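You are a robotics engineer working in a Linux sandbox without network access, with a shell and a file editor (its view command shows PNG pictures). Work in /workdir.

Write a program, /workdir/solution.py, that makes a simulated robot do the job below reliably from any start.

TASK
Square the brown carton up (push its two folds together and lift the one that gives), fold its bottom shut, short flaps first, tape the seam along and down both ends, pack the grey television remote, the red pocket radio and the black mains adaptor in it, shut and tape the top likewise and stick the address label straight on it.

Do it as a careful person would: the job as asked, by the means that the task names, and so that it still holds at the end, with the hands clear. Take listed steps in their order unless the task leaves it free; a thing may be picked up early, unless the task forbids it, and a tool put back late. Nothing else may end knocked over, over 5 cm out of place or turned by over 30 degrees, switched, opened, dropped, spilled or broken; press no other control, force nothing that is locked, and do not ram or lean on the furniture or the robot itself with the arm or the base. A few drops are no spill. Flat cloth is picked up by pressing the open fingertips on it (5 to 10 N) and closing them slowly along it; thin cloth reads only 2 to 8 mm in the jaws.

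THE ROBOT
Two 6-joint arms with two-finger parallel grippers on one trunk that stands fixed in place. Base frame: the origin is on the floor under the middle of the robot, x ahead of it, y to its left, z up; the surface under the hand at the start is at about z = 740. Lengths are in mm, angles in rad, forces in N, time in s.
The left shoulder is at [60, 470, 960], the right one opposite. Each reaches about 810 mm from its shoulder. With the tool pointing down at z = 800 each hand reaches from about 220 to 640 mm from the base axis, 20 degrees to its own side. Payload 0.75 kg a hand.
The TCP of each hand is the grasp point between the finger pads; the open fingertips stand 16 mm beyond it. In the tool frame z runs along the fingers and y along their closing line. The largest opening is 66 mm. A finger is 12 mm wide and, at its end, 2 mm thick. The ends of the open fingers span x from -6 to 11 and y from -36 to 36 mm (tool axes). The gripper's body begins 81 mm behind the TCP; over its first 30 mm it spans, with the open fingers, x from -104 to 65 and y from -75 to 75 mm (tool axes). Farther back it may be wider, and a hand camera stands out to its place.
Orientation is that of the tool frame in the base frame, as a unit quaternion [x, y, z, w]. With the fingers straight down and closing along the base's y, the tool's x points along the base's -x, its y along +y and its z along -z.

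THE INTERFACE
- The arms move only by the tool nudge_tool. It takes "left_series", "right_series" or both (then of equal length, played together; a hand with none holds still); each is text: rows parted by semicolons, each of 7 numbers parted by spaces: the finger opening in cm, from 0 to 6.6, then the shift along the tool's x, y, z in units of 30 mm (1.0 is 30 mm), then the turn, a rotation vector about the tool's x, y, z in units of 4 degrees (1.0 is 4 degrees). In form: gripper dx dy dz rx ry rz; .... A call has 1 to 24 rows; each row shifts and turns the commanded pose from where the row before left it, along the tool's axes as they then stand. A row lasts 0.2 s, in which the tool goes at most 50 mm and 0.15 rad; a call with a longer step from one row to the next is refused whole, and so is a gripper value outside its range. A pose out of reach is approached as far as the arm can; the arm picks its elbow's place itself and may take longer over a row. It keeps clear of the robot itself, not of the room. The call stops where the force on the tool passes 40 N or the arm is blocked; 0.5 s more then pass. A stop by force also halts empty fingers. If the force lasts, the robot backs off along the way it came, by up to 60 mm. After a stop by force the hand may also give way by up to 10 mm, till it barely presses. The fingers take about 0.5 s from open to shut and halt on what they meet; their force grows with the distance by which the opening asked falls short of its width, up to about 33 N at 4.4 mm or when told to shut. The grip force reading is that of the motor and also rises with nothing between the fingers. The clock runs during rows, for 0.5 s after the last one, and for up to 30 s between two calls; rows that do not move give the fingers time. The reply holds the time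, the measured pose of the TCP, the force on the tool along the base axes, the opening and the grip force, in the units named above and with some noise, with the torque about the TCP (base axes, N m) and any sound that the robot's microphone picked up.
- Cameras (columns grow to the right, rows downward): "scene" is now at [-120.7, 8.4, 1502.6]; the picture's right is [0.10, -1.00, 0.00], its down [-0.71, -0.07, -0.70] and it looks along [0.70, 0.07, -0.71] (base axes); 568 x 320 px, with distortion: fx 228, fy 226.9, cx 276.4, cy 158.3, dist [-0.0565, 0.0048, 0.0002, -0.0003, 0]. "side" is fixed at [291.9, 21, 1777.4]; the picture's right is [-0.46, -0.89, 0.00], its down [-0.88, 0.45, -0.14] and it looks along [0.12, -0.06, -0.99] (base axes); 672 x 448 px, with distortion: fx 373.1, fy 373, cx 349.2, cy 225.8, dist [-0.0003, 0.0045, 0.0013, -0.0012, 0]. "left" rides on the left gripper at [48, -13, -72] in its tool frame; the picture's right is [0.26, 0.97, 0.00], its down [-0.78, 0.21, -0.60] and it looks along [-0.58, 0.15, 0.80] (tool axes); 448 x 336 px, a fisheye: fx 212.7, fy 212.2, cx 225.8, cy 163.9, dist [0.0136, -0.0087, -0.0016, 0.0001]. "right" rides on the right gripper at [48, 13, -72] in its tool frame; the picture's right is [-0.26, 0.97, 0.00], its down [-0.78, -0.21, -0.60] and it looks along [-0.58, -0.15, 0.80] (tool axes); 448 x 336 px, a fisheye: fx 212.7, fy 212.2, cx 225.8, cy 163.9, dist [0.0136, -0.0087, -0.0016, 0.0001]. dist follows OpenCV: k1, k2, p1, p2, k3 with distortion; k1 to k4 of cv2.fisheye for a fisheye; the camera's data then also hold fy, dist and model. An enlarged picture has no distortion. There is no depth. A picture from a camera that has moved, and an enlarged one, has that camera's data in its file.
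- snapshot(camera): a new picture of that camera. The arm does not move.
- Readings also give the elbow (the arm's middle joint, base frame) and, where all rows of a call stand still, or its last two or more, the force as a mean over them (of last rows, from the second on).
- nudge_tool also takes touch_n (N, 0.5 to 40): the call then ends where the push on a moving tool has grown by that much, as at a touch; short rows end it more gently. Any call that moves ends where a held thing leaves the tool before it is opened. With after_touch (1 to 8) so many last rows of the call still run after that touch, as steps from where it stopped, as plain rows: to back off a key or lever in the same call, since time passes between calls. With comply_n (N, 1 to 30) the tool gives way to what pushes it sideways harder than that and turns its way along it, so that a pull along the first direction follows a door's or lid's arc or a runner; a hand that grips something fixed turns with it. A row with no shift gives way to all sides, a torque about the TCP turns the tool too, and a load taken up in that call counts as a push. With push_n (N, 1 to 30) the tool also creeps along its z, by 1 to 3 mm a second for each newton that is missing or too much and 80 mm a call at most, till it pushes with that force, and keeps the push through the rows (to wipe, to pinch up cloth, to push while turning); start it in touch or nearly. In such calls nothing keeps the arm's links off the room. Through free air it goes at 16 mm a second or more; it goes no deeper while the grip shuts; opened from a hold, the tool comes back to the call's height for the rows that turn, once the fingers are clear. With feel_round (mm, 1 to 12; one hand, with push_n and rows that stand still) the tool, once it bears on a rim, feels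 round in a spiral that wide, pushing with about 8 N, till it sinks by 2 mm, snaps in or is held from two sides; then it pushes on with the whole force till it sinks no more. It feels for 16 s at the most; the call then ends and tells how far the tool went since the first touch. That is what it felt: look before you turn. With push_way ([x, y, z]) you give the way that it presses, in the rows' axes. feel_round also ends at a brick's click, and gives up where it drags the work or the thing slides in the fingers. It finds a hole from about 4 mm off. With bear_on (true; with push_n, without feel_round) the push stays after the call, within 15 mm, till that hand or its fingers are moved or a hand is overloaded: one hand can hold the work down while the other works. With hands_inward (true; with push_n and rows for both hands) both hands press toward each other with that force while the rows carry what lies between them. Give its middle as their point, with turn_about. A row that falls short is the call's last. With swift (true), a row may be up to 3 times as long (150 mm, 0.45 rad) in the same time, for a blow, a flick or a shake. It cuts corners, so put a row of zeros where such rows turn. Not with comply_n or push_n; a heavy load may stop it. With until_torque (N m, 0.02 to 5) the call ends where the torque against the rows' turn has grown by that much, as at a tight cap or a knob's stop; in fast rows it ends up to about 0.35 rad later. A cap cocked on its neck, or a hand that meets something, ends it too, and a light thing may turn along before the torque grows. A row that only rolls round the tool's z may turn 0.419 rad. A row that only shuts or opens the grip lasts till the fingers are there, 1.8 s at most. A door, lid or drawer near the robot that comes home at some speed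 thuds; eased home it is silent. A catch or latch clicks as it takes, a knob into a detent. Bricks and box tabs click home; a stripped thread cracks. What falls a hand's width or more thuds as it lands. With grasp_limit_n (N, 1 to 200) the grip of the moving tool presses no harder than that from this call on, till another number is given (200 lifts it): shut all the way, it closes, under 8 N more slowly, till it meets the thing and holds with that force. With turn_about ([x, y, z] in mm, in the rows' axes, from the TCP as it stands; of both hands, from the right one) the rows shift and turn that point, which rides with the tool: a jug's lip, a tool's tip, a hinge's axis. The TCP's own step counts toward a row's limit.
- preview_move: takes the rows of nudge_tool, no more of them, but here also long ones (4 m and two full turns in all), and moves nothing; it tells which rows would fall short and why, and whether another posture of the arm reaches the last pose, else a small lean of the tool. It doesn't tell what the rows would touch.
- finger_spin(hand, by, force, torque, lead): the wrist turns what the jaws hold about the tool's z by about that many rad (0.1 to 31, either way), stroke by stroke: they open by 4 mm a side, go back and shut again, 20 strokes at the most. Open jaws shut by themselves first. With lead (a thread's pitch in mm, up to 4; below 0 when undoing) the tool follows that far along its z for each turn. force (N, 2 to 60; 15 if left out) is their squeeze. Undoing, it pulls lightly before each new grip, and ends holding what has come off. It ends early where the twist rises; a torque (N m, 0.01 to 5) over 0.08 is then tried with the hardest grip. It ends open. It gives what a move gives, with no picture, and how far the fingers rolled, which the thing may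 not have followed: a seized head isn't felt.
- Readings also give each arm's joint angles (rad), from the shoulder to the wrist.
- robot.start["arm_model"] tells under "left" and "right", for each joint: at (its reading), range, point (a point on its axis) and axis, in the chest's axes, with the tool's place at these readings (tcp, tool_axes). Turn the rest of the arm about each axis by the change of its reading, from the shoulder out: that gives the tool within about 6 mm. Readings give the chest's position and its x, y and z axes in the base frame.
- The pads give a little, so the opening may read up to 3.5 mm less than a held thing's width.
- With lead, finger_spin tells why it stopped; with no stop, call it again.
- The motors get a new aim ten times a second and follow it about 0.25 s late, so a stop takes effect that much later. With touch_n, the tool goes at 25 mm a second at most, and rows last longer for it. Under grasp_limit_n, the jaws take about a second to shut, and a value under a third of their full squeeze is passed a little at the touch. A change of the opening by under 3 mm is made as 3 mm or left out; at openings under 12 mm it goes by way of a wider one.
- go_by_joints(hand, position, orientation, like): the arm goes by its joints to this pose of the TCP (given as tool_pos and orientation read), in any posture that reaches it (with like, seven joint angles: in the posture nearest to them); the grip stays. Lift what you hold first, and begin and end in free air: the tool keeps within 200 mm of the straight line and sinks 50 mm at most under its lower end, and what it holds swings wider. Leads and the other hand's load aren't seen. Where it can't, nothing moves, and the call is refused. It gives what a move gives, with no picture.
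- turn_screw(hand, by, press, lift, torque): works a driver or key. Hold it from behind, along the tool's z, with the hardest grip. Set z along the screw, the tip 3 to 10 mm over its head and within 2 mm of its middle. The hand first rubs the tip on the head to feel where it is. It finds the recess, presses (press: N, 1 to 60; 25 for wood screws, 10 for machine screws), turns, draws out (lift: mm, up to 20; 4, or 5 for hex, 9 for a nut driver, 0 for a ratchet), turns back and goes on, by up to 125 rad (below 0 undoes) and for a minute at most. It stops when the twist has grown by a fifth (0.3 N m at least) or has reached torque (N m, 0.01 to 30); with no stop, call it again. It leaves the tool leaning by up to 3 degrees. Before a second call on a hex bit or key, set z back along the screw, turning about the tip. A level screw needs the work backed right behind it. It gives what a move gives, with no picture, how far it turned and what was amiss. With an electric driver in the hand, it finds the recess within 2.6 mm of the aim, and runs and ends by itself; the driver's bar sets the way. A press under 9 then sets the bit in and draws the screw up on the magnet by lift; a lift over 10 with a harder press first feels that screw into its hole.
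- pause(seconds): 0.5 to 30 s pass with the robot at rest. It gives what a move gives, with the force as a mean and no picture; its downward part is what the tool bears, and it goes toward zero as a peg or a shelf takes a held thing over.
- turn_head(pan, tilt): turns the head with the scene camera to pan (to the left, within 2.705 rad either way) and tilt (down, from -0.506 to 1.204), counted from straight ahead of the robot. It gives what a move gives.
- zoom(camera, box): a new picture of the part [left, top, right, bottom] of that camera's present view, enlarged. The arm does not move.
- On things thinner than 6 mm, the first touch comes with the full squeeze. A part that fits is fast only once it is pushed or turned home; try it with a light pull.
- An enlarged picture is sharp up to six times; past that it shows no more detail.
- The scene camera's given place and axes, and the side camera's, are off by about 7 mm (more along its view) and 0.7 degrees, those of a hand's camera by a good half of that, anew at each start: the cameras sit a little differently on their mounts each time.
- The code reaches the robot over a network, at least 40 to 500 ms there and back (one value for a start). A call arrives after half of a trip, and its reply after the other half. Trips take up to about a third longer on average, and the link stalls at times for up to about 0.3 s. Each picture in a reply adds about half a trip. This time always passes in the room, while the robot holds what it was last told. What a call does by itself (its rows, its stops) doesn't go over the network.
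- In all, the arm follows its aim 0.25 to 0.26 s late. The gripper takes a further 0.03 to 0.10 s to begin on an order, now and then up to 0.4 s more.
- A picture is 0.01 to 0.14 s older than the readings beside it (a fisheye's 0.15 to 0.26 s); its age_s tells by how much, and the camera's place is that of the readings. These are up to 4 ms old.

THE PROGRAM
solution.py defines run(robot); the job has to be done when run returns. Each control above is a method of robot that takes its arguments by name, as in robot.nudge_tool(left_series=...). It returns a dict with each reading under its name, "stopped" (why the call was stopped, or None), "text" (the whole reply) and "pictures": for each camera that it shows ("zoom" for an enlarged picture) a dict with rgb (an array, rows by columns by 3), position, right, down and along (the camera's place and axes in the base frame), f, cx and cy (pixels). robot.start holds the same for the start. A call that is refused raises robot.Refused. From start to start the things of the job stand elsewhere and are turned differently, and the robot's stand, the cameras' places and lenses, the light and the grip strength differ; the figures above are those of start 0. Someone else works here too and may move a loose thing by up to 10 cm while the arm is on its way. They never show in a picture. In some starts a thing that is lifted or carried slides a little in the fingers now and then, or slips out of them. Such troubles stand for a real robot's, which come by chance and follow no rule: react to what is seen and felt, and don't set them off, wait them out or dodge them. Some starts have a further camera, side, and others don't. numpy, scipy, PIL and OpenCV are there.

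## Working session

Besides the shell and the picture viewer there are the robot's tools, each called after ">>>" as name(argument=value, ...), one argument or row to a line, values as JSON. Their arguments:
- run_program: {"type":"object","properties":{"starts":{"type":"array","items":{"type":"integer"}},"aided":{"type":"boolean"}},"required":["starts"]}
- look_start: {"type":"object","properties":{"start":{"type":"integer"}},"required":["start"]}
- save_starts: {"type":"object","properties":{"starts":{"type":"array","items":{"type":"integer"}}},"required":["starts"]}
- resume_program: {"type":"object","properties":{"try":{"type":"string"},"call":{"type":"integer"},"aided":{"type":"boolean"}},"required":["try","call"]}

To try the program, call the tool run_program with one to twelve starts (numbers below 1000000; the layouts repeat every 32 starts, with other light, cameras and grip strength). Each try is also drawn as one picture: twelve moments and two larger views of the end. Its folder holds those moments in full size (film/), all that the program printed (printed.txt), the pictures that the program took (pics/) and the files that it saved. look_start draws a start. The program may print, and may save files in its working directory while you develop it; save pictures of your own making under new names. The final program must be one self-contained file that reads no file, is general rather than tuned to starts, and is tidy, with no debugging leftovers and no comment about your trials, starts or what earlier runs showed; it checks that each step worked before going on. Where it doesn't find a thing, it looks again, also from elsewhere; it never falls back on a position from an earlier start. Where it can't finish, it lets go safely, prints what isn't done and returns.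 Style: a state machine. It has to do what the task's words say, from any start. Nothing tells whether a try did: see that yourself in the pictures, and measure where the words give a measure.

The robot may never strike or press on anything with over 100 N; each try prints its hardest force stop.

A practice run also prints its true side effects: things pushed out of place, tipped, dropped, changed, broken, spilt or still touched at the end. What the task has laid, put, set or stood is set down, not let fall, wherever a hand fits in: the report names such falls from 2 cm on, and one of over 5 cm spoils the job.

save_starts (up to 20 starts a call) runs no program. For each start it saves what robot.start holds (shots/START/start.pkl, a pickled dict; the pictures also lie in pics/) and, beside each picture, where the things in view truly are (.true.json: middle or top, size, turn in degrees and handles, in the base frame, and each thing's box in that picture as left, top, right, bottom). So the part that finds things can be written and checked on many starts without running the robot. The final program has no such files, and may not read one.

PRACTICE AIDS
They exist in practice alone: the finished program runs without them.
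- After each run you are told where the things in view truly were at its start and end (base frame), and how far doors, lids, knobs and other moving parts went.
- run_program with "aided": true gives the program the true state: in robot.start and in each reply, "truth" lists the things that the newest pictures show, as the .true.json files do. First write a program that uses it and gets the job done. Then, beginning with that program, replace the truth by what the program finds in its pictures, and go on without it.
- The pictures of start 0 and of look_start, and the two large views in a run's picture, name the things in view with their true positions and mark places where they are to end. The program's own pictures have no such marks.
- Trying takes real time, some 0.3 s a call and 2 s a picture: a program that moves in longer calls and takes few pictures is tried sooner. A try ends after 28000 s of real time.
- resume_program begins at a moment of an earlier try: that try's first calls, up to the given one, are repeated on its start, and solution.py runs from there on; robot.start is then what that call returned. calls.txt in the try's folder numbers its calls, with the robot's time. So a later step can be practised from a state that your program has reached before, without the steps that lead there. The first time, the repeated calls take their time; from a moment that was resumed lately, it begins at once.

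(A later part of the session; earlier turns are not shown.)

```bash
cd /workdir && ls && cat src/a_base.py
```

```text
__pycache__
ba.py
ba2.py
ba3.py
cal
design.py
dev.py
exp1.py
exp2.py
exp3.py
exp4.py
fr.py
k1.py
k2.py
k3.py
kp.py
last.sh
lay.py
lib.py
m.png
m2.png
mont.py
pics
runs
shots
solution.py
src
start0
state
summary.txt
truecam.py
util.py
"""Squares, folds, tapes, packs, closes and labels a carton with two arms. Lengths in mm, base frame."""
import cv2
import numpy as np
from scipy.spatial.transform import Rotation

# ---------------------------------------------------------------- geometry

DEG = np.pi / 180
X, Y, Z = np.eye(3)
TABLE = 740.0
HANDS = ('left', 'right')


class Trouble(Exception):
    """A step did not work out."""


def unit(v):
    return np.asarray(v, float) / np.linalg.norm(v)


def sind(a):
    return np.sin(a * DEG)


def cosd(a):
    return np.cos(a * DEG)


def rot(axis, degrees):
    return Rotation.from_rotvec(unit(axis) * degrees * DEG).as_matrix()


def heading(degrees):
    return np.array([cosd(degrees), sind(degrees), 0.0])


def azimuth(v):
    return np.arctan2(v[1], v[0]) / DEG


def wrap(a, period=360):
    return (a + period / 2) % period - period / 2


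def at_height(p, z):
    return np.array([p[0], p[1], z], float)


def frame(z, y):
    """Tool axes with the fingers along z, closing as nearly as possible along y."""
    z = unit(z)
    y = unit(y - z * (y @ z))
    return np.stack([np.cross(y, z), y, z], 1)


def leaning(towards, tilt, closing):
    """Tool axes with the fingers down, their tips leading by tilt degrees in a level direction."""
    return frame(-Z * cosd(tilt) + towards * sind(tilt), closing)


def by_tip(tip, axes):
    """The tool pose that puts the fingertips' end at a point."""
    return tip - 16 * axes[:, 2], axes


# ---------------------------------------------------------------- kinematics

UPPER, FORE, TOOL, BEND = 305.9, 300.0, 200.0, 0.1974
LIMITS = np.array([[-3.05, 3.05], [-1.81, 1.22], [0.035, 3.10], [-3.05, 3.05], [-1.83, 2.19], [-3.05, 3.05]])
SHOULDER = {'left': np.array([60.0, 470, 960]), 'right': np.array([60.0, -470, 960])}
SENSE = {'left': np.array([-1.0, 1, 1, -1, 1, -1]), 'right': np.ones(6)}
FLANGE = np.array([[0.0, 0, 1], [0, 1, 0], [-1, 0, 0]])
PARK = {'left': np.array([0.25, -0.3, 1.85, 0, 1.55, 0.25]), 'right': np.array([-0.25, -0.3, 1.85, 0, 1.55, -0.25])}


def rx(a):
    c, s = np.cos(a), np.sin(a)
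    return np.array([[1, 0, 0], [0, c, -s], [0, s, c]])


def ry(a):
    c, s = np.cos(a), np.sin(a)
    return np.array([[c, 0, s], [0, 1, 0], [-s, 0, c]])


def rz(a):
    c, s = np.cos(a), np.sin(a)
    return np.array([[c, -s, 0], [s, c, 0], [0, 0, 1]])


def links(hand, q):
    """Elbow, wrist, tool point and tool axes at these joint angles."""
    q = q * SENSE[hand]
    waist = rz(q[0])
    elbow = SHOULDER[hand] + waist @ ry(q[1] + BEND) @ Z * UPPER
    fore = waist @ ry(q[1] + q[2] - np.pi / 2)
    wrist = elbow + fore @ X * FORE
    axes = fore @ rx(q[3]) @ ry(q[4]) @ rx(q[5]) @ FLANGE
    return elbow, wrist, wrist + axes[:, 2] * TOOL, axes


def forward(hand, q):
    return links(hand, q)[2:]


def postures(hand, p, axes, spare=2.0):
    """All joint angles that reach a tool pose with some stretch to spare."""
    w = p - axes[:, 2] * TOOL - SHOULDER[hand]
    d = np.linalg.norm(w)
    if not 40 < d < UPPER + FORE - spare:
        return []
    q0 = np.arctan2(w[1], w[0])
    q1 = np.arctan2(np.hypot(w[0], w[1]), w[2]) - np.arccos((UPPER**2 + d * d - FORE**2) / (2 * UPPER * d)) - BEND
    q2 = np.pi - np.arccos((UPPER**2 + FORE**2 - d * d) / (2 * UPPER * FORE)) + BEND
    m = (rz(q0) @ ry(q1 + q2 - np.pi / 2)).T @ axes @ FLANGE.T
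    found = [np.array([q0, q1, q2, np.arctan2(s * m[1, 0], -s * m[2, 0]), s * np.arccos(np.clip(m[0, 0], -1, 1)),
                       np.arctan2(s * m[0, 1], s * m[0, 2])]) * SENSE[hand] for s in (1, -1)]
    return [q for q in found if np.all(q > LIMITS[:, 0]) and np.all(q < LIMITS[:, 1])]


def solve(hand, p, axes, near=None):
    found = postures(hand, p, axes)
    if not found:
        raise Trouble('the %s hand does not reach %s' % (hand, np.round(p)))
    return min(found, key=lambda q: abs(q[3]) if near is None else abs(q - near).sum())


def straight(hand, q, goals, speed=150, spin=40):
    """Joint angles, one set a row, along straight lines through the goal poses."""
    p, axes = forward(hand, q)
    path = []
    for goal, goal_axes in goals:
        turn = Rotation.from_matrix(axes.T @ goal_axes).as_rotvec()
        rows = max(1, int(np.ceil(5 * max(np.linalg.norm(goal - p) / speed, np.linalg.norm(turn) / DEG / spin) - 1e-6)))
        for k in np.arange(1, rows + 1) / rows:
            step = solve(hand, p + (goal - p) * k, axes @ Rotation.from_rotvec(turn * k).as_matrix(), q)
            if abs(step - q).max() > 1.3:
                raise Trouble('the %s wrist cannot follow to %s' % (hand, np.round(goal)))
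            q = step
            path.append(q)
        p, axes = goal, goal_axes
    return path


def swing(start, end):
    rows = max(2, int(np.ceil((abs(end - start) / [0.09, 0.09, 0.11, 0.15, 0.13, 0.15]).max())))
    return [start + (end - start) * k / rows for k in range(1, rows + 1)]


# ---------------------------------------------------------------- arms

class Arms:
    """Moves the arms in true coordinates, given the joints' offsets.

    aim is where a hand is meant to be, sent is what its motors were told: the two differ by the offsets and by a
    bias that makes up for the joints' friction.
    """

    def __init__(self, robot):
        self.robot = robot
        self.reply = robot.start
        self.offset = {h: np.zeros(6) for h in HANDS}
        self.sent = {h: self.read(h) for h in HANDS}
        self.aim = dict(self.sent)
        self.opening = {h: 66.0 for h in HANDS}

    def call(self, control, **arguments):
        try:
            reply = getattr(self.robot, control)(**arguments)
        except self.robot.Refused as refusal:
            raise Trouble('%s was refused: %s' % (control, refusal))
        if 'left_tool_pos' in reply:
            self.reply = reply
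        return reply

    def read(self, hand):
        return np.delete(np.array(self.reply[hand + '_joint angles'], float), 2)

    def joints(self, hand):
        return self.read(hand) + self.offset[hand]

    def pose(self, hand):
        return forward(hand, self.joints(hand))

    def tip(self, hand):
        p, axes = self.pose(hand)
        return p + 16 * axes[:, 2]

    def target(self, hand):
        return forward(hand, self.aim[hand])

    def width(self, hand):
        return self.reply[hand + '_width']

    def play(self, paths, grips=None, hold_bias=False, **options):
        """Runs joint paths together. The bias fades out on the way unless it is to be held. False after a stop."""
        rows = max(map(len, paths.values()))
        told = {}
        for h, path in paths.items():
            bias = self.sent[h] + self.offset[h] - self.aim[h]
            keep = np.ones(rows) if hold_bias in (True, h) else np.linspace(1, 0, min(rows, 4) + 1)[1:]
            told[h] = [self.sent[h]] + [path[min(i, len(path) - 1)] - self.offset[h] + bias * keep[min(i, len(keep) - 1)]
                                        for i in range(rows)]
        self.opening.update(grips or {})
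        steps = []
        for i in range(rows):
            parts = 1
            for h, q in told.items():
                (p0, a0), (p1, a1) = forward(h, q[i]), forward(h, q[i + 1])
                parts = max(parts, int(np.ceil(max(np.linalg.norm(p1 - p0) / 44, abs(q[i + 1] - q[i]).max() / 0.2,
                                                   Rotation.from_matrix(a0.T @ a1).magnitude() / 0.135))))
            steps += [{h: q[i] + (q[i + 1] - q[i]) * k / parts for h, q in told.items()} for k in range(1, parts + 1)]
        for first in range(0, len(steps), 24):
            batch = steps[first:first + 24]
            series = {h + '_series': self.series(h, [step[h] for step in batch]) for h in paths}
            if self.call('nudge_tool', **series, **options)['stopped']:
                for h in paths:
                    self.sent[h], self.aim[h] = self.read(h), self.joints(h)
                return False
            self.sent.update(batch[-1])
        self.aim.update({h: path[-1] for h, path in paths.items()})
        return True

    def series(self, hand, path):
        p, axes = forward(hand, self.sent[hand])
        rows = []
        for q in path:
            p1, axes1 = forward(hand, q)
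            step = np.r_[axes.T @ (p1 - p) / 30, Rotation.from_matrix(axes.T @ axes1).as_rotvec() / DEG / 4]
            rows.append('%.2f ' % (self.opening[hand] / 10) + ' '.join('%.5f' % v for v in step))
            p, axes = p1, axes1
        return ';'.join(rows)

    def move(self, goals, grips=None, speed=150, spin=40, **options):
        """Straight lines through {hand: poses}. Lists of equal length keep in step."""
        legs = {h: [] for h in goals}
        for i in range(max(map(len, goals.values()))):
            leg = {h: straight(h, legs[h][-1] if legs[h] else self.aim[h], [g[min(i, len(g) - 1)]], speed, spin)
                   for h, g in goals.items()}
            rows = max(map(len, leg.values()))
            for h, path in leg.items():
                known = np.array([legs[h][-1] if legs[h] else self.aim[h]] + path)
                when = np.arange(1, rows + 1) / rows * len(path)
                legs[h] += list(np.stack([np.interp(when, np.arange(len(known)), column) for column in known.T], 1))
        return self.play(legs, grips, **options)

    def go(self, hand, *goals, grip=None, **options):
        return self.move({hand: goals}, None if grip is None else {hand: grip}, **options)

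    def shift(self, hand, by, **options):
        p, axes = self.target(hand)
        return self.go(hand, (p + by, axes), **options)

    def fly(self, goals, grips=None):
        """Joint moves through free air to {hand: pose}."""
        return self.play({h: swing(self.aim[h], solve(h, *pose)) for h, pose in goals.items()}, grips)

    def creep(self, goals, speed=50, **options):
        """Goes from where the hands really are to {hand: poses}, so that the lag so far is made up for."""
        for h in goals:
            self.aim[h] = self.joints(h)
        return self.move(goals, speed=speed, hold_bias=True, **options)

    def settle(self, *hands, within=2.0, tries=3):
        wanted = {h: self.target(h) for h in hands}
        for _ in range(tries):
            off = {h: [pose] for h, pose in wanted.items() if np.linalg.norm(self.pose(h)[0] - pose[0]) > within}
            if not off or not self.creep(off):
                return

    def grip(self, hand, opening, rows=3, **options):
        return self.play({hand: [self.aim[hand]] * rows}, {hand: opening}, hold_bias=True, **options)

    def park(self, *hands, grip=None):
        hands = hands or HANDS
        return self.play({h: swing(self.aim[h], PARK[h]) for h in hands}, None if grip is None else dict.fromkeys(hands, grip))
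```

```bash
cd /workdir && cat dev.py exp4.py solution.py last.sh && cat lib.py
```

```text
"""Dev harness: loads src/*.py into one namespace, adds logging, truth and stage snapshots."""
import os,re,sys,glob,pickle,threading,time,traceback
NS={'__name__':'job'}
for f in sorted(glob.glob('/workdir/src/*.py')): exec(compile(open(f).read(),f,'exec'),NS)
globals().update({k:v for k,v in NS.items() if not k.startswith('__')})
import util
def f0(v): return '['+' '.join('%.0f'%x for x in np.ravel(v))+']'
def f1(v): return '['+' '.join('%.1f'%x for x in np.ravel(v))+']'
def f2(v): return '['+' '.join('%.2f'%x for x in np.ravel(v))+']'
def watchdog(limit):
    def kill(): time.sleep(limit); print('WATCHDOG',flush=True); os._exit(3)
    threading.Thread(target=kill,daemon=True).start()
class Spy:
    """Wraps the robot: counts calls, keeps the truth, logs."""
    def __init__(s,robot,limit):
        watchdog(limit); s.r=robot; s.start=robot.start; s.Refused=robot.Refused; s.n=0; s.out=open('log.txt','w'); s.truth={}; s.t=robot.start.get('time_s',0)
        s.no=int(re.search(r'start(\d+)',os.getcwd()).group(1)); s.take(robot.start); s.cams={}; s.arms=None
    def log(s,*a): print(*a,file=s.out,flush=True)
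    def take(s,r):
        s.t=r.get('time_s',s.t)
        for t in r.get('truth') or []: s.truth[t['name'].replace('brown carton ','')]=dict(t,t=s.t)
        return r
    def __getattr__(s,name):
        def f(**k):
            s.n+=1; r=s.take(getattr(s.r,name)(**k))
            e=[l for l in r['text'].split('\n') if l.startswith('heard')]
            if r.get('stopped'): e.append('STOP '+str(r['stopped'])[:90])
            if e: s.log('     #%d '%s.n+' / '.join(e)[:200])
            return r
        return f
    def rep(s,tag,hands=('left','right'),box=True):
        a=s.arms; t='#%d %s'%(s.n,tag)
        for h in hands:
            p,R=a.pose(h); c,C=a.target(h)
            t+=' |%s%s e%s F%s w%.0f'%(h[0].upper(),f0(p+16*R[:,2]),f0(p-c),f0(a.reply[h+'_ft_force']),a.width(h))
        s.log(t+(s.box() if box else ''))
    def box(s):
        T=s.truth; t=' ||'; new=lambda n:n in T and T[n]['t']==s.t
        if new('brown carton'): c=T['brown carton']; t+=' C%s y%.0f t%s'%(f0(c['centre']),c['yaw'],c['tilt'])
        elif new('inside'): t+=' in%s y%.0f'%(f0(T['inside']['top']),T['inside']['yaw'])
        for n in ('left wall','right wall','back wall'):
            if new(n): t+=' sq%.0f'%(T[n]['now'] if n[0]!='b' else 180-T[n]['now']); break
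        for n in sorted(T):
            if 'flap' in n and 'brown' not in n and new(n) and abs(T[n]['now'])>1.5: t+=' %s%.0f'%(''.join(w[0] for w in n.split()[:2]),T[n]['now'])
        return t
    def look(s,P,size,cam='side'):
        if cam not in s.cams: s.cams[cam]=s.snapshot(camera=cam)['pictures'][cam]
        p=s.cams[cam]; uv=util.project(p,P)[0]; hw=size/2*p['f']/((np.asarray(P)-p['position'])@p['along'])
        H,W=p['rgb'].shape[:2]; hw=min(hw,W/2); hh=hw*H/W
        u=np.clip(uv[0],hw,W-hw); v=np.clip(uv[1],hh,H-hh)
        s.zoom(camera=cam,box=[max(0,int(u-hw)),max(0,int(v-hh)),min(W,int(u+hw)),min(H,int(v+hh))])
from dev import *
class J: pass
def setup(robot,limit=900,resume=None):
    S=Spy(robot,limit); A=S.arms=Arms(S); j=J()
    if resume:
        d=pickle.load(open('/workdir/state/%d_%s.pkl'%(S.no,resume),'rb'))
        A.__dict__.update(d['arms']); j.__dict__.update(d['job']); S.n=d['n']; S.truth=d['truth']; S.cams=d['cams']
        S.t=A.reply['time_s']
    else:
        x=np.load('/workdir/cal/%d.npy'%S.no); A.offset={'left':x[:6],'right':x[12:18]}
        A.aim={h:A.joints(h) for h in HANDS}
        A.call('turn_head',pan=-0.25,tilt=0.85); A.park(); A.call('snapshot',camera='scene'); S.look((400,-150,800),700)
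    return S,A,j
def save(S,A,j,name):
    d=dict(arms={k:v for k,v in A.__dict__.items() if k!='robot'},job=j.__dict__,n=S.n,truth=S.truth,cams=S.cams)
    pickle.dump(d,open('/workdir/state/%d_%s.pkl'%(S.no,name),'wb')); S.log('SAVED',name,os.path.basename(os.getcwd()),S.n)
def flat(S):
    c=S.truth['inside']; ex=heading(c['yaw']+90)
    return at_height(np.array(c['top'],float)+40*ex,TABLE),ex,np.cross(Z,ex)
def square(S,A,j,over):
    C,ex,ey=flat(S); LF=C+110*ey; RF=C-260*ey; H=C-110*ey
    RL=lambda t:leaning(-ey,t,ex); RR=leaning(ey,11,ey); g=21
    A.fly({'left':by_tip(LF+12*ey+60*Z,RL(14)),'right':by_tip(RF-2*ey+60*Z,RR)},{'left':40,'right':g})
    A.move({'left':[by_tip(LF+12*ey+12*Z,RL(14))],'right':[by_tip(RF-2*ey+22*Z,RR)]},speed=80); S.rep('near')
    A.creep({'left':[by_tip(LF+12*ey-2*Z,RL(14))],'right':[by_tip(RF-2*ey+1*Z,RR)]}); S.rep('down')
    for d,up in ((22,0),(30,8),(30,20),(30,30),(32,40)):
        A.go('right',by_tip(RF+d*ey+(up+1)*Z,RR),speed=50,hold_bias=True); S.rep('lift%d'%up)
    def arc(a):
        r=140; lateral=g/2 if a<70 else g/2+3
        return by_tip(H+(lateral-r*cosd(a))*ey+(r if a<70 else r+4)*sind(a)*Z,RR)
    lp=A.tip('left')
    for a,t in ((25,20),(40,28),(55,34),(68,35),(78,35)):
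        A.move({'right':[arc(a)],'left':[by_tip(at_height(lp,TABLE+2+t*.1),RL(t))]},speed=90); S.rep('arc%d'%a)
    S.look(C+100*Z,600)
    A.go('left',by_tip(lp+70*ey+60*Z,RL(35)),by_tip(lp+140*ey+160*Z,RL(35))); S.rep('leftoff')
    for o in over:
        for a in np.arange(90,o+1,10):
            A.go('right',arc(a),speed=90); S.rep('arc%d'%a,['right'])
        S.look(C+100*Z,600)
        A.go('right',*[arc(a) for a in np.arange(o,89,-10)],speed=90); S.rep('back',['right'])
        p,R=arc(90); A.go('right',(p-10*ey+40*Z,R)); S.rep('free',['right'])
        A.call('pause',seconds=3); S.rep('wait',['right'])
    A.shift('right',60*Z); A.park(); A.call('snapshot',camera='scene'); S.rep('parked',[])
def stand(S,A,j,B):
    c=S.truth['inside']; ex=heading(c['yaw']+90); C=at_height(np.array(c['top'],float)+40*ex,TABLE); ey=np.cross(Z,ex)
    yaw0=azimuth(ex); P0=C+121*ex
    P1=at_height(B,TABLE)+78*Y
    def pose(k,a,depth=32,back=0):
        T=rot(Z,yaw0+(-90-yaw0)*k)@rot(Y,a)
        g=P0+(P1-P0)*k+T@[-243+depth-back,0,155.3]
        return g,T@frame(rot(Y,15*(1-a/90))@X,Z if SIDE>0 else -Z)
    A.fly({'right':(lambda p,R:(p+120*Z,R))(*pose(0,0,back=70))},{'right':50}); S.log(f2(A.aim['right']))
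    A.go('right',pose(0,0,back=70)); A.settle('right'); A.go('right',pose(0,0),speed=90,hold_bias=True); S.rep('in',['right'])
    A.grip('right',0); S.rep('pinch',['right']); S.look(C+100*Z,600)
    for k,a in ((0,15),(.1,30),(.3,45),(.55,58),(.8,68),(1,76)):
        p,R=pose(k,a); A.go('right',(p+15*Z,R)); S.rep('tip%d'%a,['right'])
        if a in (30,58,76): S.look(C+100*Z,600)
    A.go('right',pose(1,83)); S.rep('83',['right']); A.creep({'right':[pose(1,90)]}); S.rep('90',['right']); S.log(f2(A.aim['right']))
    A.grip('right',40); A.shift('right',90*Z); S.rep('stood',['right']); A.park('right'); S.look(C+100*Z,600); S.rep('parked',[])
    S.log({k:v for k,v in S.truth.items() if k in('brown carton','inside','left wall','front bottom flap')})
SIDE=1
import sys; sys.path.insert(0,'/workdir')
from exp3 import *
TR={0:[(14,14,16,()),(14,14,20,()),(14,14,13,())],
    22:[(16,14,16,(110,125)),(16,14,20,(110,125))],
    13:[(22,14,16,(110,)),(14,14,16,(110,))]}
def run(robot):
    b=Bot(robot,500); b.calibrate(); b.snap('side')
    for t in TR[b.start]:
        try:
            if trial(b,*t): break
        except RuntimeError as e: b.log('ERR',e)
#!/bin/bash
# usage: last.sh start [cols width [pattern [n]]]
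d=$(ls -d /workdir/runs/*_start$1* | sort -V | tail -1); echo $d; [ -z "$Q" ] && cat $d/log.txt; tail -4 $d/printed.txt
fs=$(ls $d/pics/*.png | grep -v '/000_' | grep -E "${4:-.}" | sort -V | tail -${5:-12})
python3 /workdir/mont.py ${2:-3} ${3:-448} $fs
import numpy as np
from scipy.spatial.transform import Rotation as Rot
from util import *
D=np.pi/180
X,Y,Z=np.eye(3)
def unit(v): v=np.asarray(v,float); return v/np.linalg.norm(v)
def rot(axis,deg): return Rot.from_rotvec(unit(axis)*deg*D).as_matrix()
def frame(z,y):
    z=unit(z); y=np.asarray(y,float); y=unit(y-z*(y@z)); return np.stack([np.cross(y,z),y,z],1)
R0=np.array([[0,0,1.],[0,1,0],[-1,0,0]])
UP,FORE,TOOL,BEND=305.9,300.,200.,0.1974
LIM=np.array([[-3.05,3.05],[-1.81,1.22],[0.035,3.10],[-3.05,3.05],[-1.83,2.19],[-3.05,3.05]])
SH={'left':np.array([60.,470,960]),'right':np.array([60.,-470,960])}
SG={'left':np.array([-1,1,1,-1,1,-1.]),'right':np.ones(6)}
def rx(a): c,s=np.cos(a),np.sin(a); return np.array([[1,0,0],[0,c,-s],[0,s,c]])
def ry(a): c,s=np.cos(a),np.sin(a); return np.array([[c,0,s],[0,1,0],[-s,0,c]])
def rz(a): c,s=np.cos(a),np.sin(a); return np.array([[c,-s,0],[s,c,0],[0,0,1]])
def links(h,q):
    q=q*SG[h]; A=rz(q[0]); e=SH[h]+A@ry(q[1]+BEND)@Z*UP
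    B=A@ry(q[1]+q[2]-np.pi/2); w=e+B@X*FORE
    R=B@rx(q[3])@ry(q[4])@rx(q[5])@R0
    return e,w,w+R[:,2]*TOOL,R
def fk(h,q): return links(h,q)[2:]
def ik_all(h,p,R):
    w=p-R[:,2]*TOOL-SH[h]; r=np.hypot(w[0],w[1]); d=np.linalg.norm(w)
    if d>UP+FORE-1 or d<40: return []
    q0=np.arctan2(w[1],w[0])
    a=np.arctan2(r,w[2])-np.arccos((UP**2+d*d-FORE**2)/(2*UP*d))
    q1=a-BEND; q2=np.pi-np.arccos((UP**2+FORE**2-d*d)/(2*UP*FORE))+BEND
    M=(rz(q0)@ry(q1+q2-np.pi/2)).T@R@R0.T
    out=[]
    for s in (1,-1):
        q4=s*np.arccos(np.clip(M[0,0],-1,1))
        q3=np.arctan2(s*M[1,0],-s*M[2,0]); q5=np.arctan2(s*M[0,1],s*M[0,2])
        q=np.array([q0,q1,q2,q3,q4,q5])*SG[h]
        if np.all(q>LIM[:,0]) and np.all(q<LIM[:,1]): out.append(q)
    return out
def ik(h,p,R,seed=None):
    s=ik_all(h,np.asarray(p,float),R)
    if not s: return None
    if seed is None: return min(s,key=lambda q:abs(q[3]))
    return min(s,key=lambda q:np.abs(q-seed).sum())
def f1(v): return '['+' '.join('%.1f'%x for x in v)+']'
def f2(v): return '['+' '.join('%.2f'%x for x in v)+']'
def f0(v): return '['+' '.join('%.0f'%x for x in v)+']'
def watchdog(limit):
    import threading, os, time
    def kill():
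        time.sleep(limit); print('WATCHDOG',flush=True); os._exit(3)
    threading.Thread(target=kill,daemon=True).start()

CAL={'left':[[0.75,0.69,0.86,0.07,1.81,-0.43],[0.82,0.71,0.84,-0.33,1.86,-0.97],[0.12,-0.15,2.07,0.88,1.42,-0.94],[0.16,-0.06,2.2,0.81,0.98,-1.67],[0.48,-0.3,2.12,-0.25,0.37,-2.18],[1.39,-0.41,2.36,-1.02,1.37,-0.13],[1.2,0.07,1.9,-0.4,1.04,0.42]],
 'right':[[1.29,0.09,2.05,-0.71,1.47,0.67],[0.82,0.65,1.23,-0.66,1.76,-0.77],[-0.07,0.18,1.79,0.27,1.25,-1.79],[-0.36,-0.63,2.7,0.74,0.8,-1.98],[0.89,-1.07,2.67,-0.88,1.11,-1.15],[-0.28,-0.41,2.06,0.37,1.68,-0.62],[0.71,-0.39,2.55,0.93,0.39,-0.2]]}
PARK={'left':np.array([0.25,-0.3,1.85,0,1.55,0.25]),'right':np.array([-0.25,-0.3,1.85,0,1.55,-0.25])}
def axes_of(p): return np.stack([p['right'],p['down'],p['along']],1)
def placed(p,P,A): return dict(p,position=P,right=A[:,0],down=A[:,1],along=A[:,2])
def match_views(views):
    sift=cv2.SIFT_create(1200,contrastThreshold=0.02); F=[]
    for h,q,p in views:
        g=cv2.cvtColor(p['rgb'],cv2.COLOR_RGB2GRAY)
        k,des=sift.detectAndCompute(g,None)
        uv=np.array([a.pt for a in k])-0.25
        F.append((uv,np.sqrt(des/des.sum(1,keepdims=True)),rays(p,uv)))
    M=[]
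    for i,(ua,da,ra) in enumerate(F):
        for j,(ub,db,rb) in enumerate(F[:i]):
            pa,pb=views[i][2],views[j][2]; t=pb['position']-pa['position']
            if np.linalg.norm(t)<20: continue
            S=da@db.T; o=np.argpartition(-S,1,1)[:,:2]; r=np.arange(len(S))
            d=np.sqrt(2-2*S[r[:,None],o].clip(max=1)); v=o[:,0]
            ok=(d[:,0]<.75*d[:,1])&(S.argmax(0)[v]==r)
            if views[i][0]==views[j][0]: ok&=np.linalg.norm(ua-ub[v],axis=1)>4
            a,b=ra[ok],rb[v[ok]]; c=(a*b).sum(1); den=1-c*c+1e-9
            sa=(a@t-c*(b@t))/den; sb=(c*(a@t)-b@t)/den
            gap=np.linalg.norm(sa[:,None]*a-sb[:,None]*b-t,axis=1); near=np.minimum(sa,sb)
            ok=(near>120)&(np.maximum(sa,sb)<1500)&(gap<15+.14*near)
            M.append(np.c_[np.full(ok.sum(),i),np.full(ok.sum(),j),a[ok]@axes_of(pa),b[ok]@axes_of(pb)])
    return np.vstack(M)
SIG=np.r_[[1.2*D,.5*D,.7*D,3*D,3*D,3*D],[4]*3,[.5*D]*3]; SIG=np.r_[SIG,SIG,[7]*3,[.7*D]*3]
def corrected(x,h,q,p):
    if h=='scene': return p['position']+x[24:27],Rot.from_rotvec(x[27:]).as_matrix()@axes_of(p)
    y=x[:12] if h=='left' else x[12:24]
    p0,R0=fk(h,q); p1,R1=fk(h,q+y[:6])
    return p1+R1@(R0.T@(p['position']-p0)+y[6:9]),R1@Rot.from_rotvec(y[9:]).as_matrix()@R0.T@axes_of(p)
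def fit_errors(views,M):
    from scipy.optimize import least_squares
    i,j=M[:,0].astype(int),M[:,1].astype(int)
    def miss(x):
        P,A=map(np.array,zip(*[corrected(x*SIG,*v) for v in views]))
        a=np.einsum('nij,nj->ni',A[i],M[:,2:5]); b=np.einsum('nij,nj->ni',A[j],M[:,5:8]); t=P[j]-P[i]
        return (np.cross(a,b)*t).sum(1)/np.sqrt((np.cross(t,a)**2).sum(1)+(np.cross(t,b)**2).sum(1))*212
    x=np.zeros(30)
    for sc in (10,4,1.5,.6):
        for rep in range(3):
            r=miss(x); w=1/(1+(r/sc)**2)/sc**2*.25
            J=np.stack([(miss(x+e*1e-3)-r)/1e-3 for e in np.eye(30)],1)
            H=J.T@(J*w[:,None])+np.eye(30)
            x=x-np.linalg.solve(H,J.T@(w*r)+x)
    r=miss(x)
    return x*SIG,abs(r)<1,np.sqrt(np.diag(np.linalg.inv(H)))*SIG
class Bot:
    def __init__(s,robot,limit=900):
        import os,re
        watchdog(limit); s.robot=robot; s.r=robot.start; s.out=open('log.txt','w'); s.n=0
        s.start=int(re.search(r'start(\d+)',os.getcwd()).group(1))
        if 'left_tool_pos' not in s.r: s.r=robot.pause(seconds=0.5)
        f='/workdir/cal/%d.npy'%s.start
        s.x=np.load(f) if os.path.exists(f) else np.zeros(30); s.have=os.path.exists(f)
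        s.qc={h:s.qread(h) for h in SH}
        s.grip={h:(66. if s.r[h+'_width']>64 else 0. if s.r[h+'_grip_force']>5 else s.r[h+'_width']) for h in SH}
        s.truth={}; s.take(s.r); s.cams={}
    def off(s,h): return s.x[:6] if h=='left' else s.x[12:18]
    def log(s,*a): print(*a,file=s.out,flush=True)
    def take(s,r):
        if 'left_tool_pos' in r: s.r=r
        for t in r.get('truth') or []: s.truth[t['name'].replace('brown carton ','')]=dict(t,t=s.r['time_s'])
        return r
    def call(s,name,**k):
        s.n+=1; return s.take(getattr(s.robot,name)(**k))
    def qread(s,h): return np.delete(np.array(s.r[h+'_joint angles'],float),2)
    def q(s,h): return s.qread(h)+s.off(h)
    def pose(s,h): return fk(h,s.q(h))
    def cq(s,h): return s.qc[h]+s.off(h)
    def cmd(s,h): return fk(h,s.cq(h))
    def anchor(s,h): s.qc[h]=s.qread(h)
    def force(s,h): return np.array(s.r.get(h+'_mean force',s.r[h+'_ft_force']),float)
    def rep(s,tag='',hands=SH):
        t='#%d %s'%(s.n,tag)
        for h in hands:
            p,R=s.pose(h); c,C=s.cmd(h)
            t+=' | %s p%s e%s r%s F%s w%.1f/%.0f'%(h[0].upper(),f0(p),f0(p-c),f0(Rot.from_matrix(R@C.T).as_rotvec()/D),f0(s.force(h)),s.r[h+'_width'],s.r[h+'_grip_force'])
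        if s.r['stopped']: t+=' STOP '+str(s.r['stopped'])[:110]
        s.log(t)
    def extra(s):
        e=[l for l in s.r['text'].split('\n') if not l.startswith(('left','right','chest','head','time_s','stopped','stops so far'))]
        if e: s.log('     #%d '%s.n+' / '.join(e)[:300])
    def carton(s,tag=''):
        T=s.truth; t='   '+tag
        if 'brown carton' in T and T['brown carton']['t']==s.r['time_s']: c=T['brown carton']; t+=' C%s yaw %s tilt %s'%(f0(c['centre']),c['yaw'],c['tilt'])
        if 'inside' in T: t+=' in%s'%f0(T['inside']['top'])
        for n in sorted(T):
            if 'now' in T[n] and T[n]['t']==s.r['time_s']: t+=' %s=%g'%(''.join(w[0] for w in n.split()),T[n]['now']+0)
        s.log(t)
    def play(s,paths,grips=None,**opt):
        """paths: hand -> list of true joint vectors, one per row."""
        n=max(len(v) for v in paths.values()); steps=[]
        Q={h:[s.qc[h]]+[P[min(i,len(P)-1)]-s.off(h) for i in range(n)] for h,P in paths.items()}
        for i in range(n):
            k=1
            for h in Q:
                (p,R),(p1,R1)=fk(h,Q[h][i]),fk(h,Q[h][i+1])
                k=max(k,int(np.ceil(max(np.linalg.norm(p1-p)/45,Rot.from_matrix(R.T@R1).magnitude()/.135,abs(Q[h][i+1]-Q[h][i]).max()/.2))))
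            for m in range(1,k+1): steps.append((i,{h:Q[h][i]+(Q[h][i+1]-Q[h][i])*m/k for h in Q}))
        for a in range(0,len(steps),24):
            args={}; end={}
            for h in paths:
                p,R=fk(h,s.qc[h]); rows=[]
                for i,q in steps[a:a+24]:
                    p1,R1=fk(h,q[h])
                    if grips and h in grips: s.grip[h]=grips[h] if np.isscalar(grips[h]) else grips[h][min(i,len(grips[h])-1)]
                    d=R.T@(p1-p)/30; w=Rot.from_matrix(R.T@R1).as_rotvec()/D/4
                    rows.append('%.2f '%(s.grip[h]/10)+' '.join('%.5f'%v for v in (*d,*w))); p,R=p1,R1; end[h]=q[h]
                args[h+'_series']=';'.join(rows)
            r=s.call('nudge_tool',**args,**opt); s.extra()
            s.qc.update(end)
            if r['stopped']:
                for h in paths: s.anchor(h)
                break
        return r
    def line(s,h,goals,v=150,w=35,q=None):
        q=s.cq(h) if q is None else q; p,R=fk(h,q); out=[]
        for p1,R1 in goals:
            p1=p if p1 is None else np.asarray(p1,float); R1=R if R1 is None else R1
            rv=Rot.from_matrix(R.T@R1).as_rotvec()
            n=max(1,int(np.ceil(max(np.linalg.norm(p1-p)/(v*.2),np.linalg.norm(rv)/(w*D*.2))-1e-6)))
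            for k in range(1,n+1):
                q1=ik(h,p+(p1-p)*k/n,R@Rot.from_rotvec(rv*k/n).as_matrix(),q)
                if q1 is None or abs(q1-q).max()>1.2: raise RuntimeError('no path %s to %s at %d/%d %s %s'%(h,f0(p1),k,n,f2(q),q1))
                q=q1; out.append(q)
            p,R=p1,R1
        return out
    def go(s,h,p=None,R=None,g=None,v=150,w=35,**opt):
        return s.play({h:s.line(h,[(p,R)],v,w)},None if g is None else {h:g},**opt)
    def by(s,h,d,**k): return s.go(h,s.cmd(h)[0]+np.asarray(d,float),**k)
    def both(s,left=None,right=None,g=None,v=150,w=35,**opt):
        return s.play({h:s.line(h,gl,v,w) for h,gl in (('left',left),('right',right)) if gl},g,**opt)
    def jpath(s,h,q1,q0=None):
        q0=s.cq(h) if q0 is None else q0; n=max(2,int(np.ceil(abs(q1-q0).max()/.09)))
        return [q0+(q1-q0)*k/n for k in range(1,n+1)]
    def solve(s,h,p,R,seed=None):
        q=ik(h,p,R,seed)
        if q is None: raise RuntimeError('unreachable %s %s'%(h,f0(p)))
        return q
    def jgo(s,h,p,R,g=None,seed=None): return s.play({h:s.jpath(h,s.solve(h,p,R,seed))},None if g is None else {h:g})
    def park(s,hands=SH,g=None): return s.play({h:s.jpath(h,PARK[h]) for h in hands},None if g is None else {h:g for h in hands})
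    def settle(s,hands,tol=2.5,n=3):
        want={h:s.cq(h) for h in hands}
        for k in range(n):
            bad=[h for h in hands if np.linalg.norm(s.pose(h)[0]-fk(h,want[h])[0])>tol]
            if not bad: break
            for h in bad: s.anchor(h)
            s.play({h:[want[h]]*2 for h in bad})
    def hand(s,h,g,n=3,**opt): return s.play({h:[s.cq(h)]*n},{h:g},**opt)
    def press(s,h,n=4,force=3,way=-Z,**opt):
        R=s.cmd(h)[1]
        r=s.play({h:[s.cq(h)]*n},push_n=force,push_way=[float(v) for v in R.T@way],**opt)
        s.qc[h]=s.solve(h,s.pose(h)[0],R,s.q(h))-s.off(h)
        return r
    def fix(s,cam,p): return p if cam=='side' else placed(p,*corrected(s.x,cam,None if cam=='scene' else s.qread(cam),p))
    def snap(s,cam='scene'):
        s.cams[cam]=s.fix(cam,s.call('snapshot',camera=cam)['pictures'][cam]); return s.cams[cam]
    def zoomat(s,cam,P,size,raw=False):
        if cam not in s.cams: s.snap(cam)
        p=s.cams[cam]; uv=project(p,P)[0]; hw=size/2*p['f']/((np.asarray(P)-p['position'])@p['along'])
        H,W=p['rgb'].shape[:2]; hw=min(hw,W/2); hh=hw*H/W
        u=np.clip(uv[0],hw,W-hw); v=np.clip(uv[1],hh,H-hh)
        z=s.call('zoom',camera=cam,box=[max(0,int(u-hw)),max(0,int(v-hh)),min(W,int(u+hw)),min(H,int(v+hh))])['pictures']['zoom']
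        return z if raw else s.fix(cam,z)
    def head(s): s.call('turn_head',pan=-0.25,tilt=0.85)
    def calibrate(s):
        s.head()
        if s.have: s.park(); s.snap(); return
        s.x[:]=0; views=[]
        for k in range(7):
            s.play({h:(lambda P:P+P[-1:]*2)(s.jpath(h,np.array(CAL[h][k]))) for h in SH})
            for h in SH: views.append((h,s.qread(h),s.snap(h)))
        s.park(); s.snap()
        for P,size in (((640,-260,830),520),((500,20,760),520),((450,-300,760),700)): views.append(('scene',None,s.zoomat('scene',P,size,raw=True)))
        M=match_views(views); s.x,good,sd=fit_errors(views,M)
        import pickle; pickle.dump(views,open('views.pkl','wb'))
        np.save('/workdir/cal/%d.npy'%s.start,s.x); s.snap()
        u=np.r_[[1/D]*6,1,1,1,[1/D]*3]; u=np.r_[u,u,u[6:]]
        s.log('cal',len(M),good.sum(),np.bincount(M[good,:2].astype(int).ravel()))
        for a in (0,12,24): s.log(f1((s.x*u)[a:a+12]),'+-',f1((sd*u)[a:a+12]))
```

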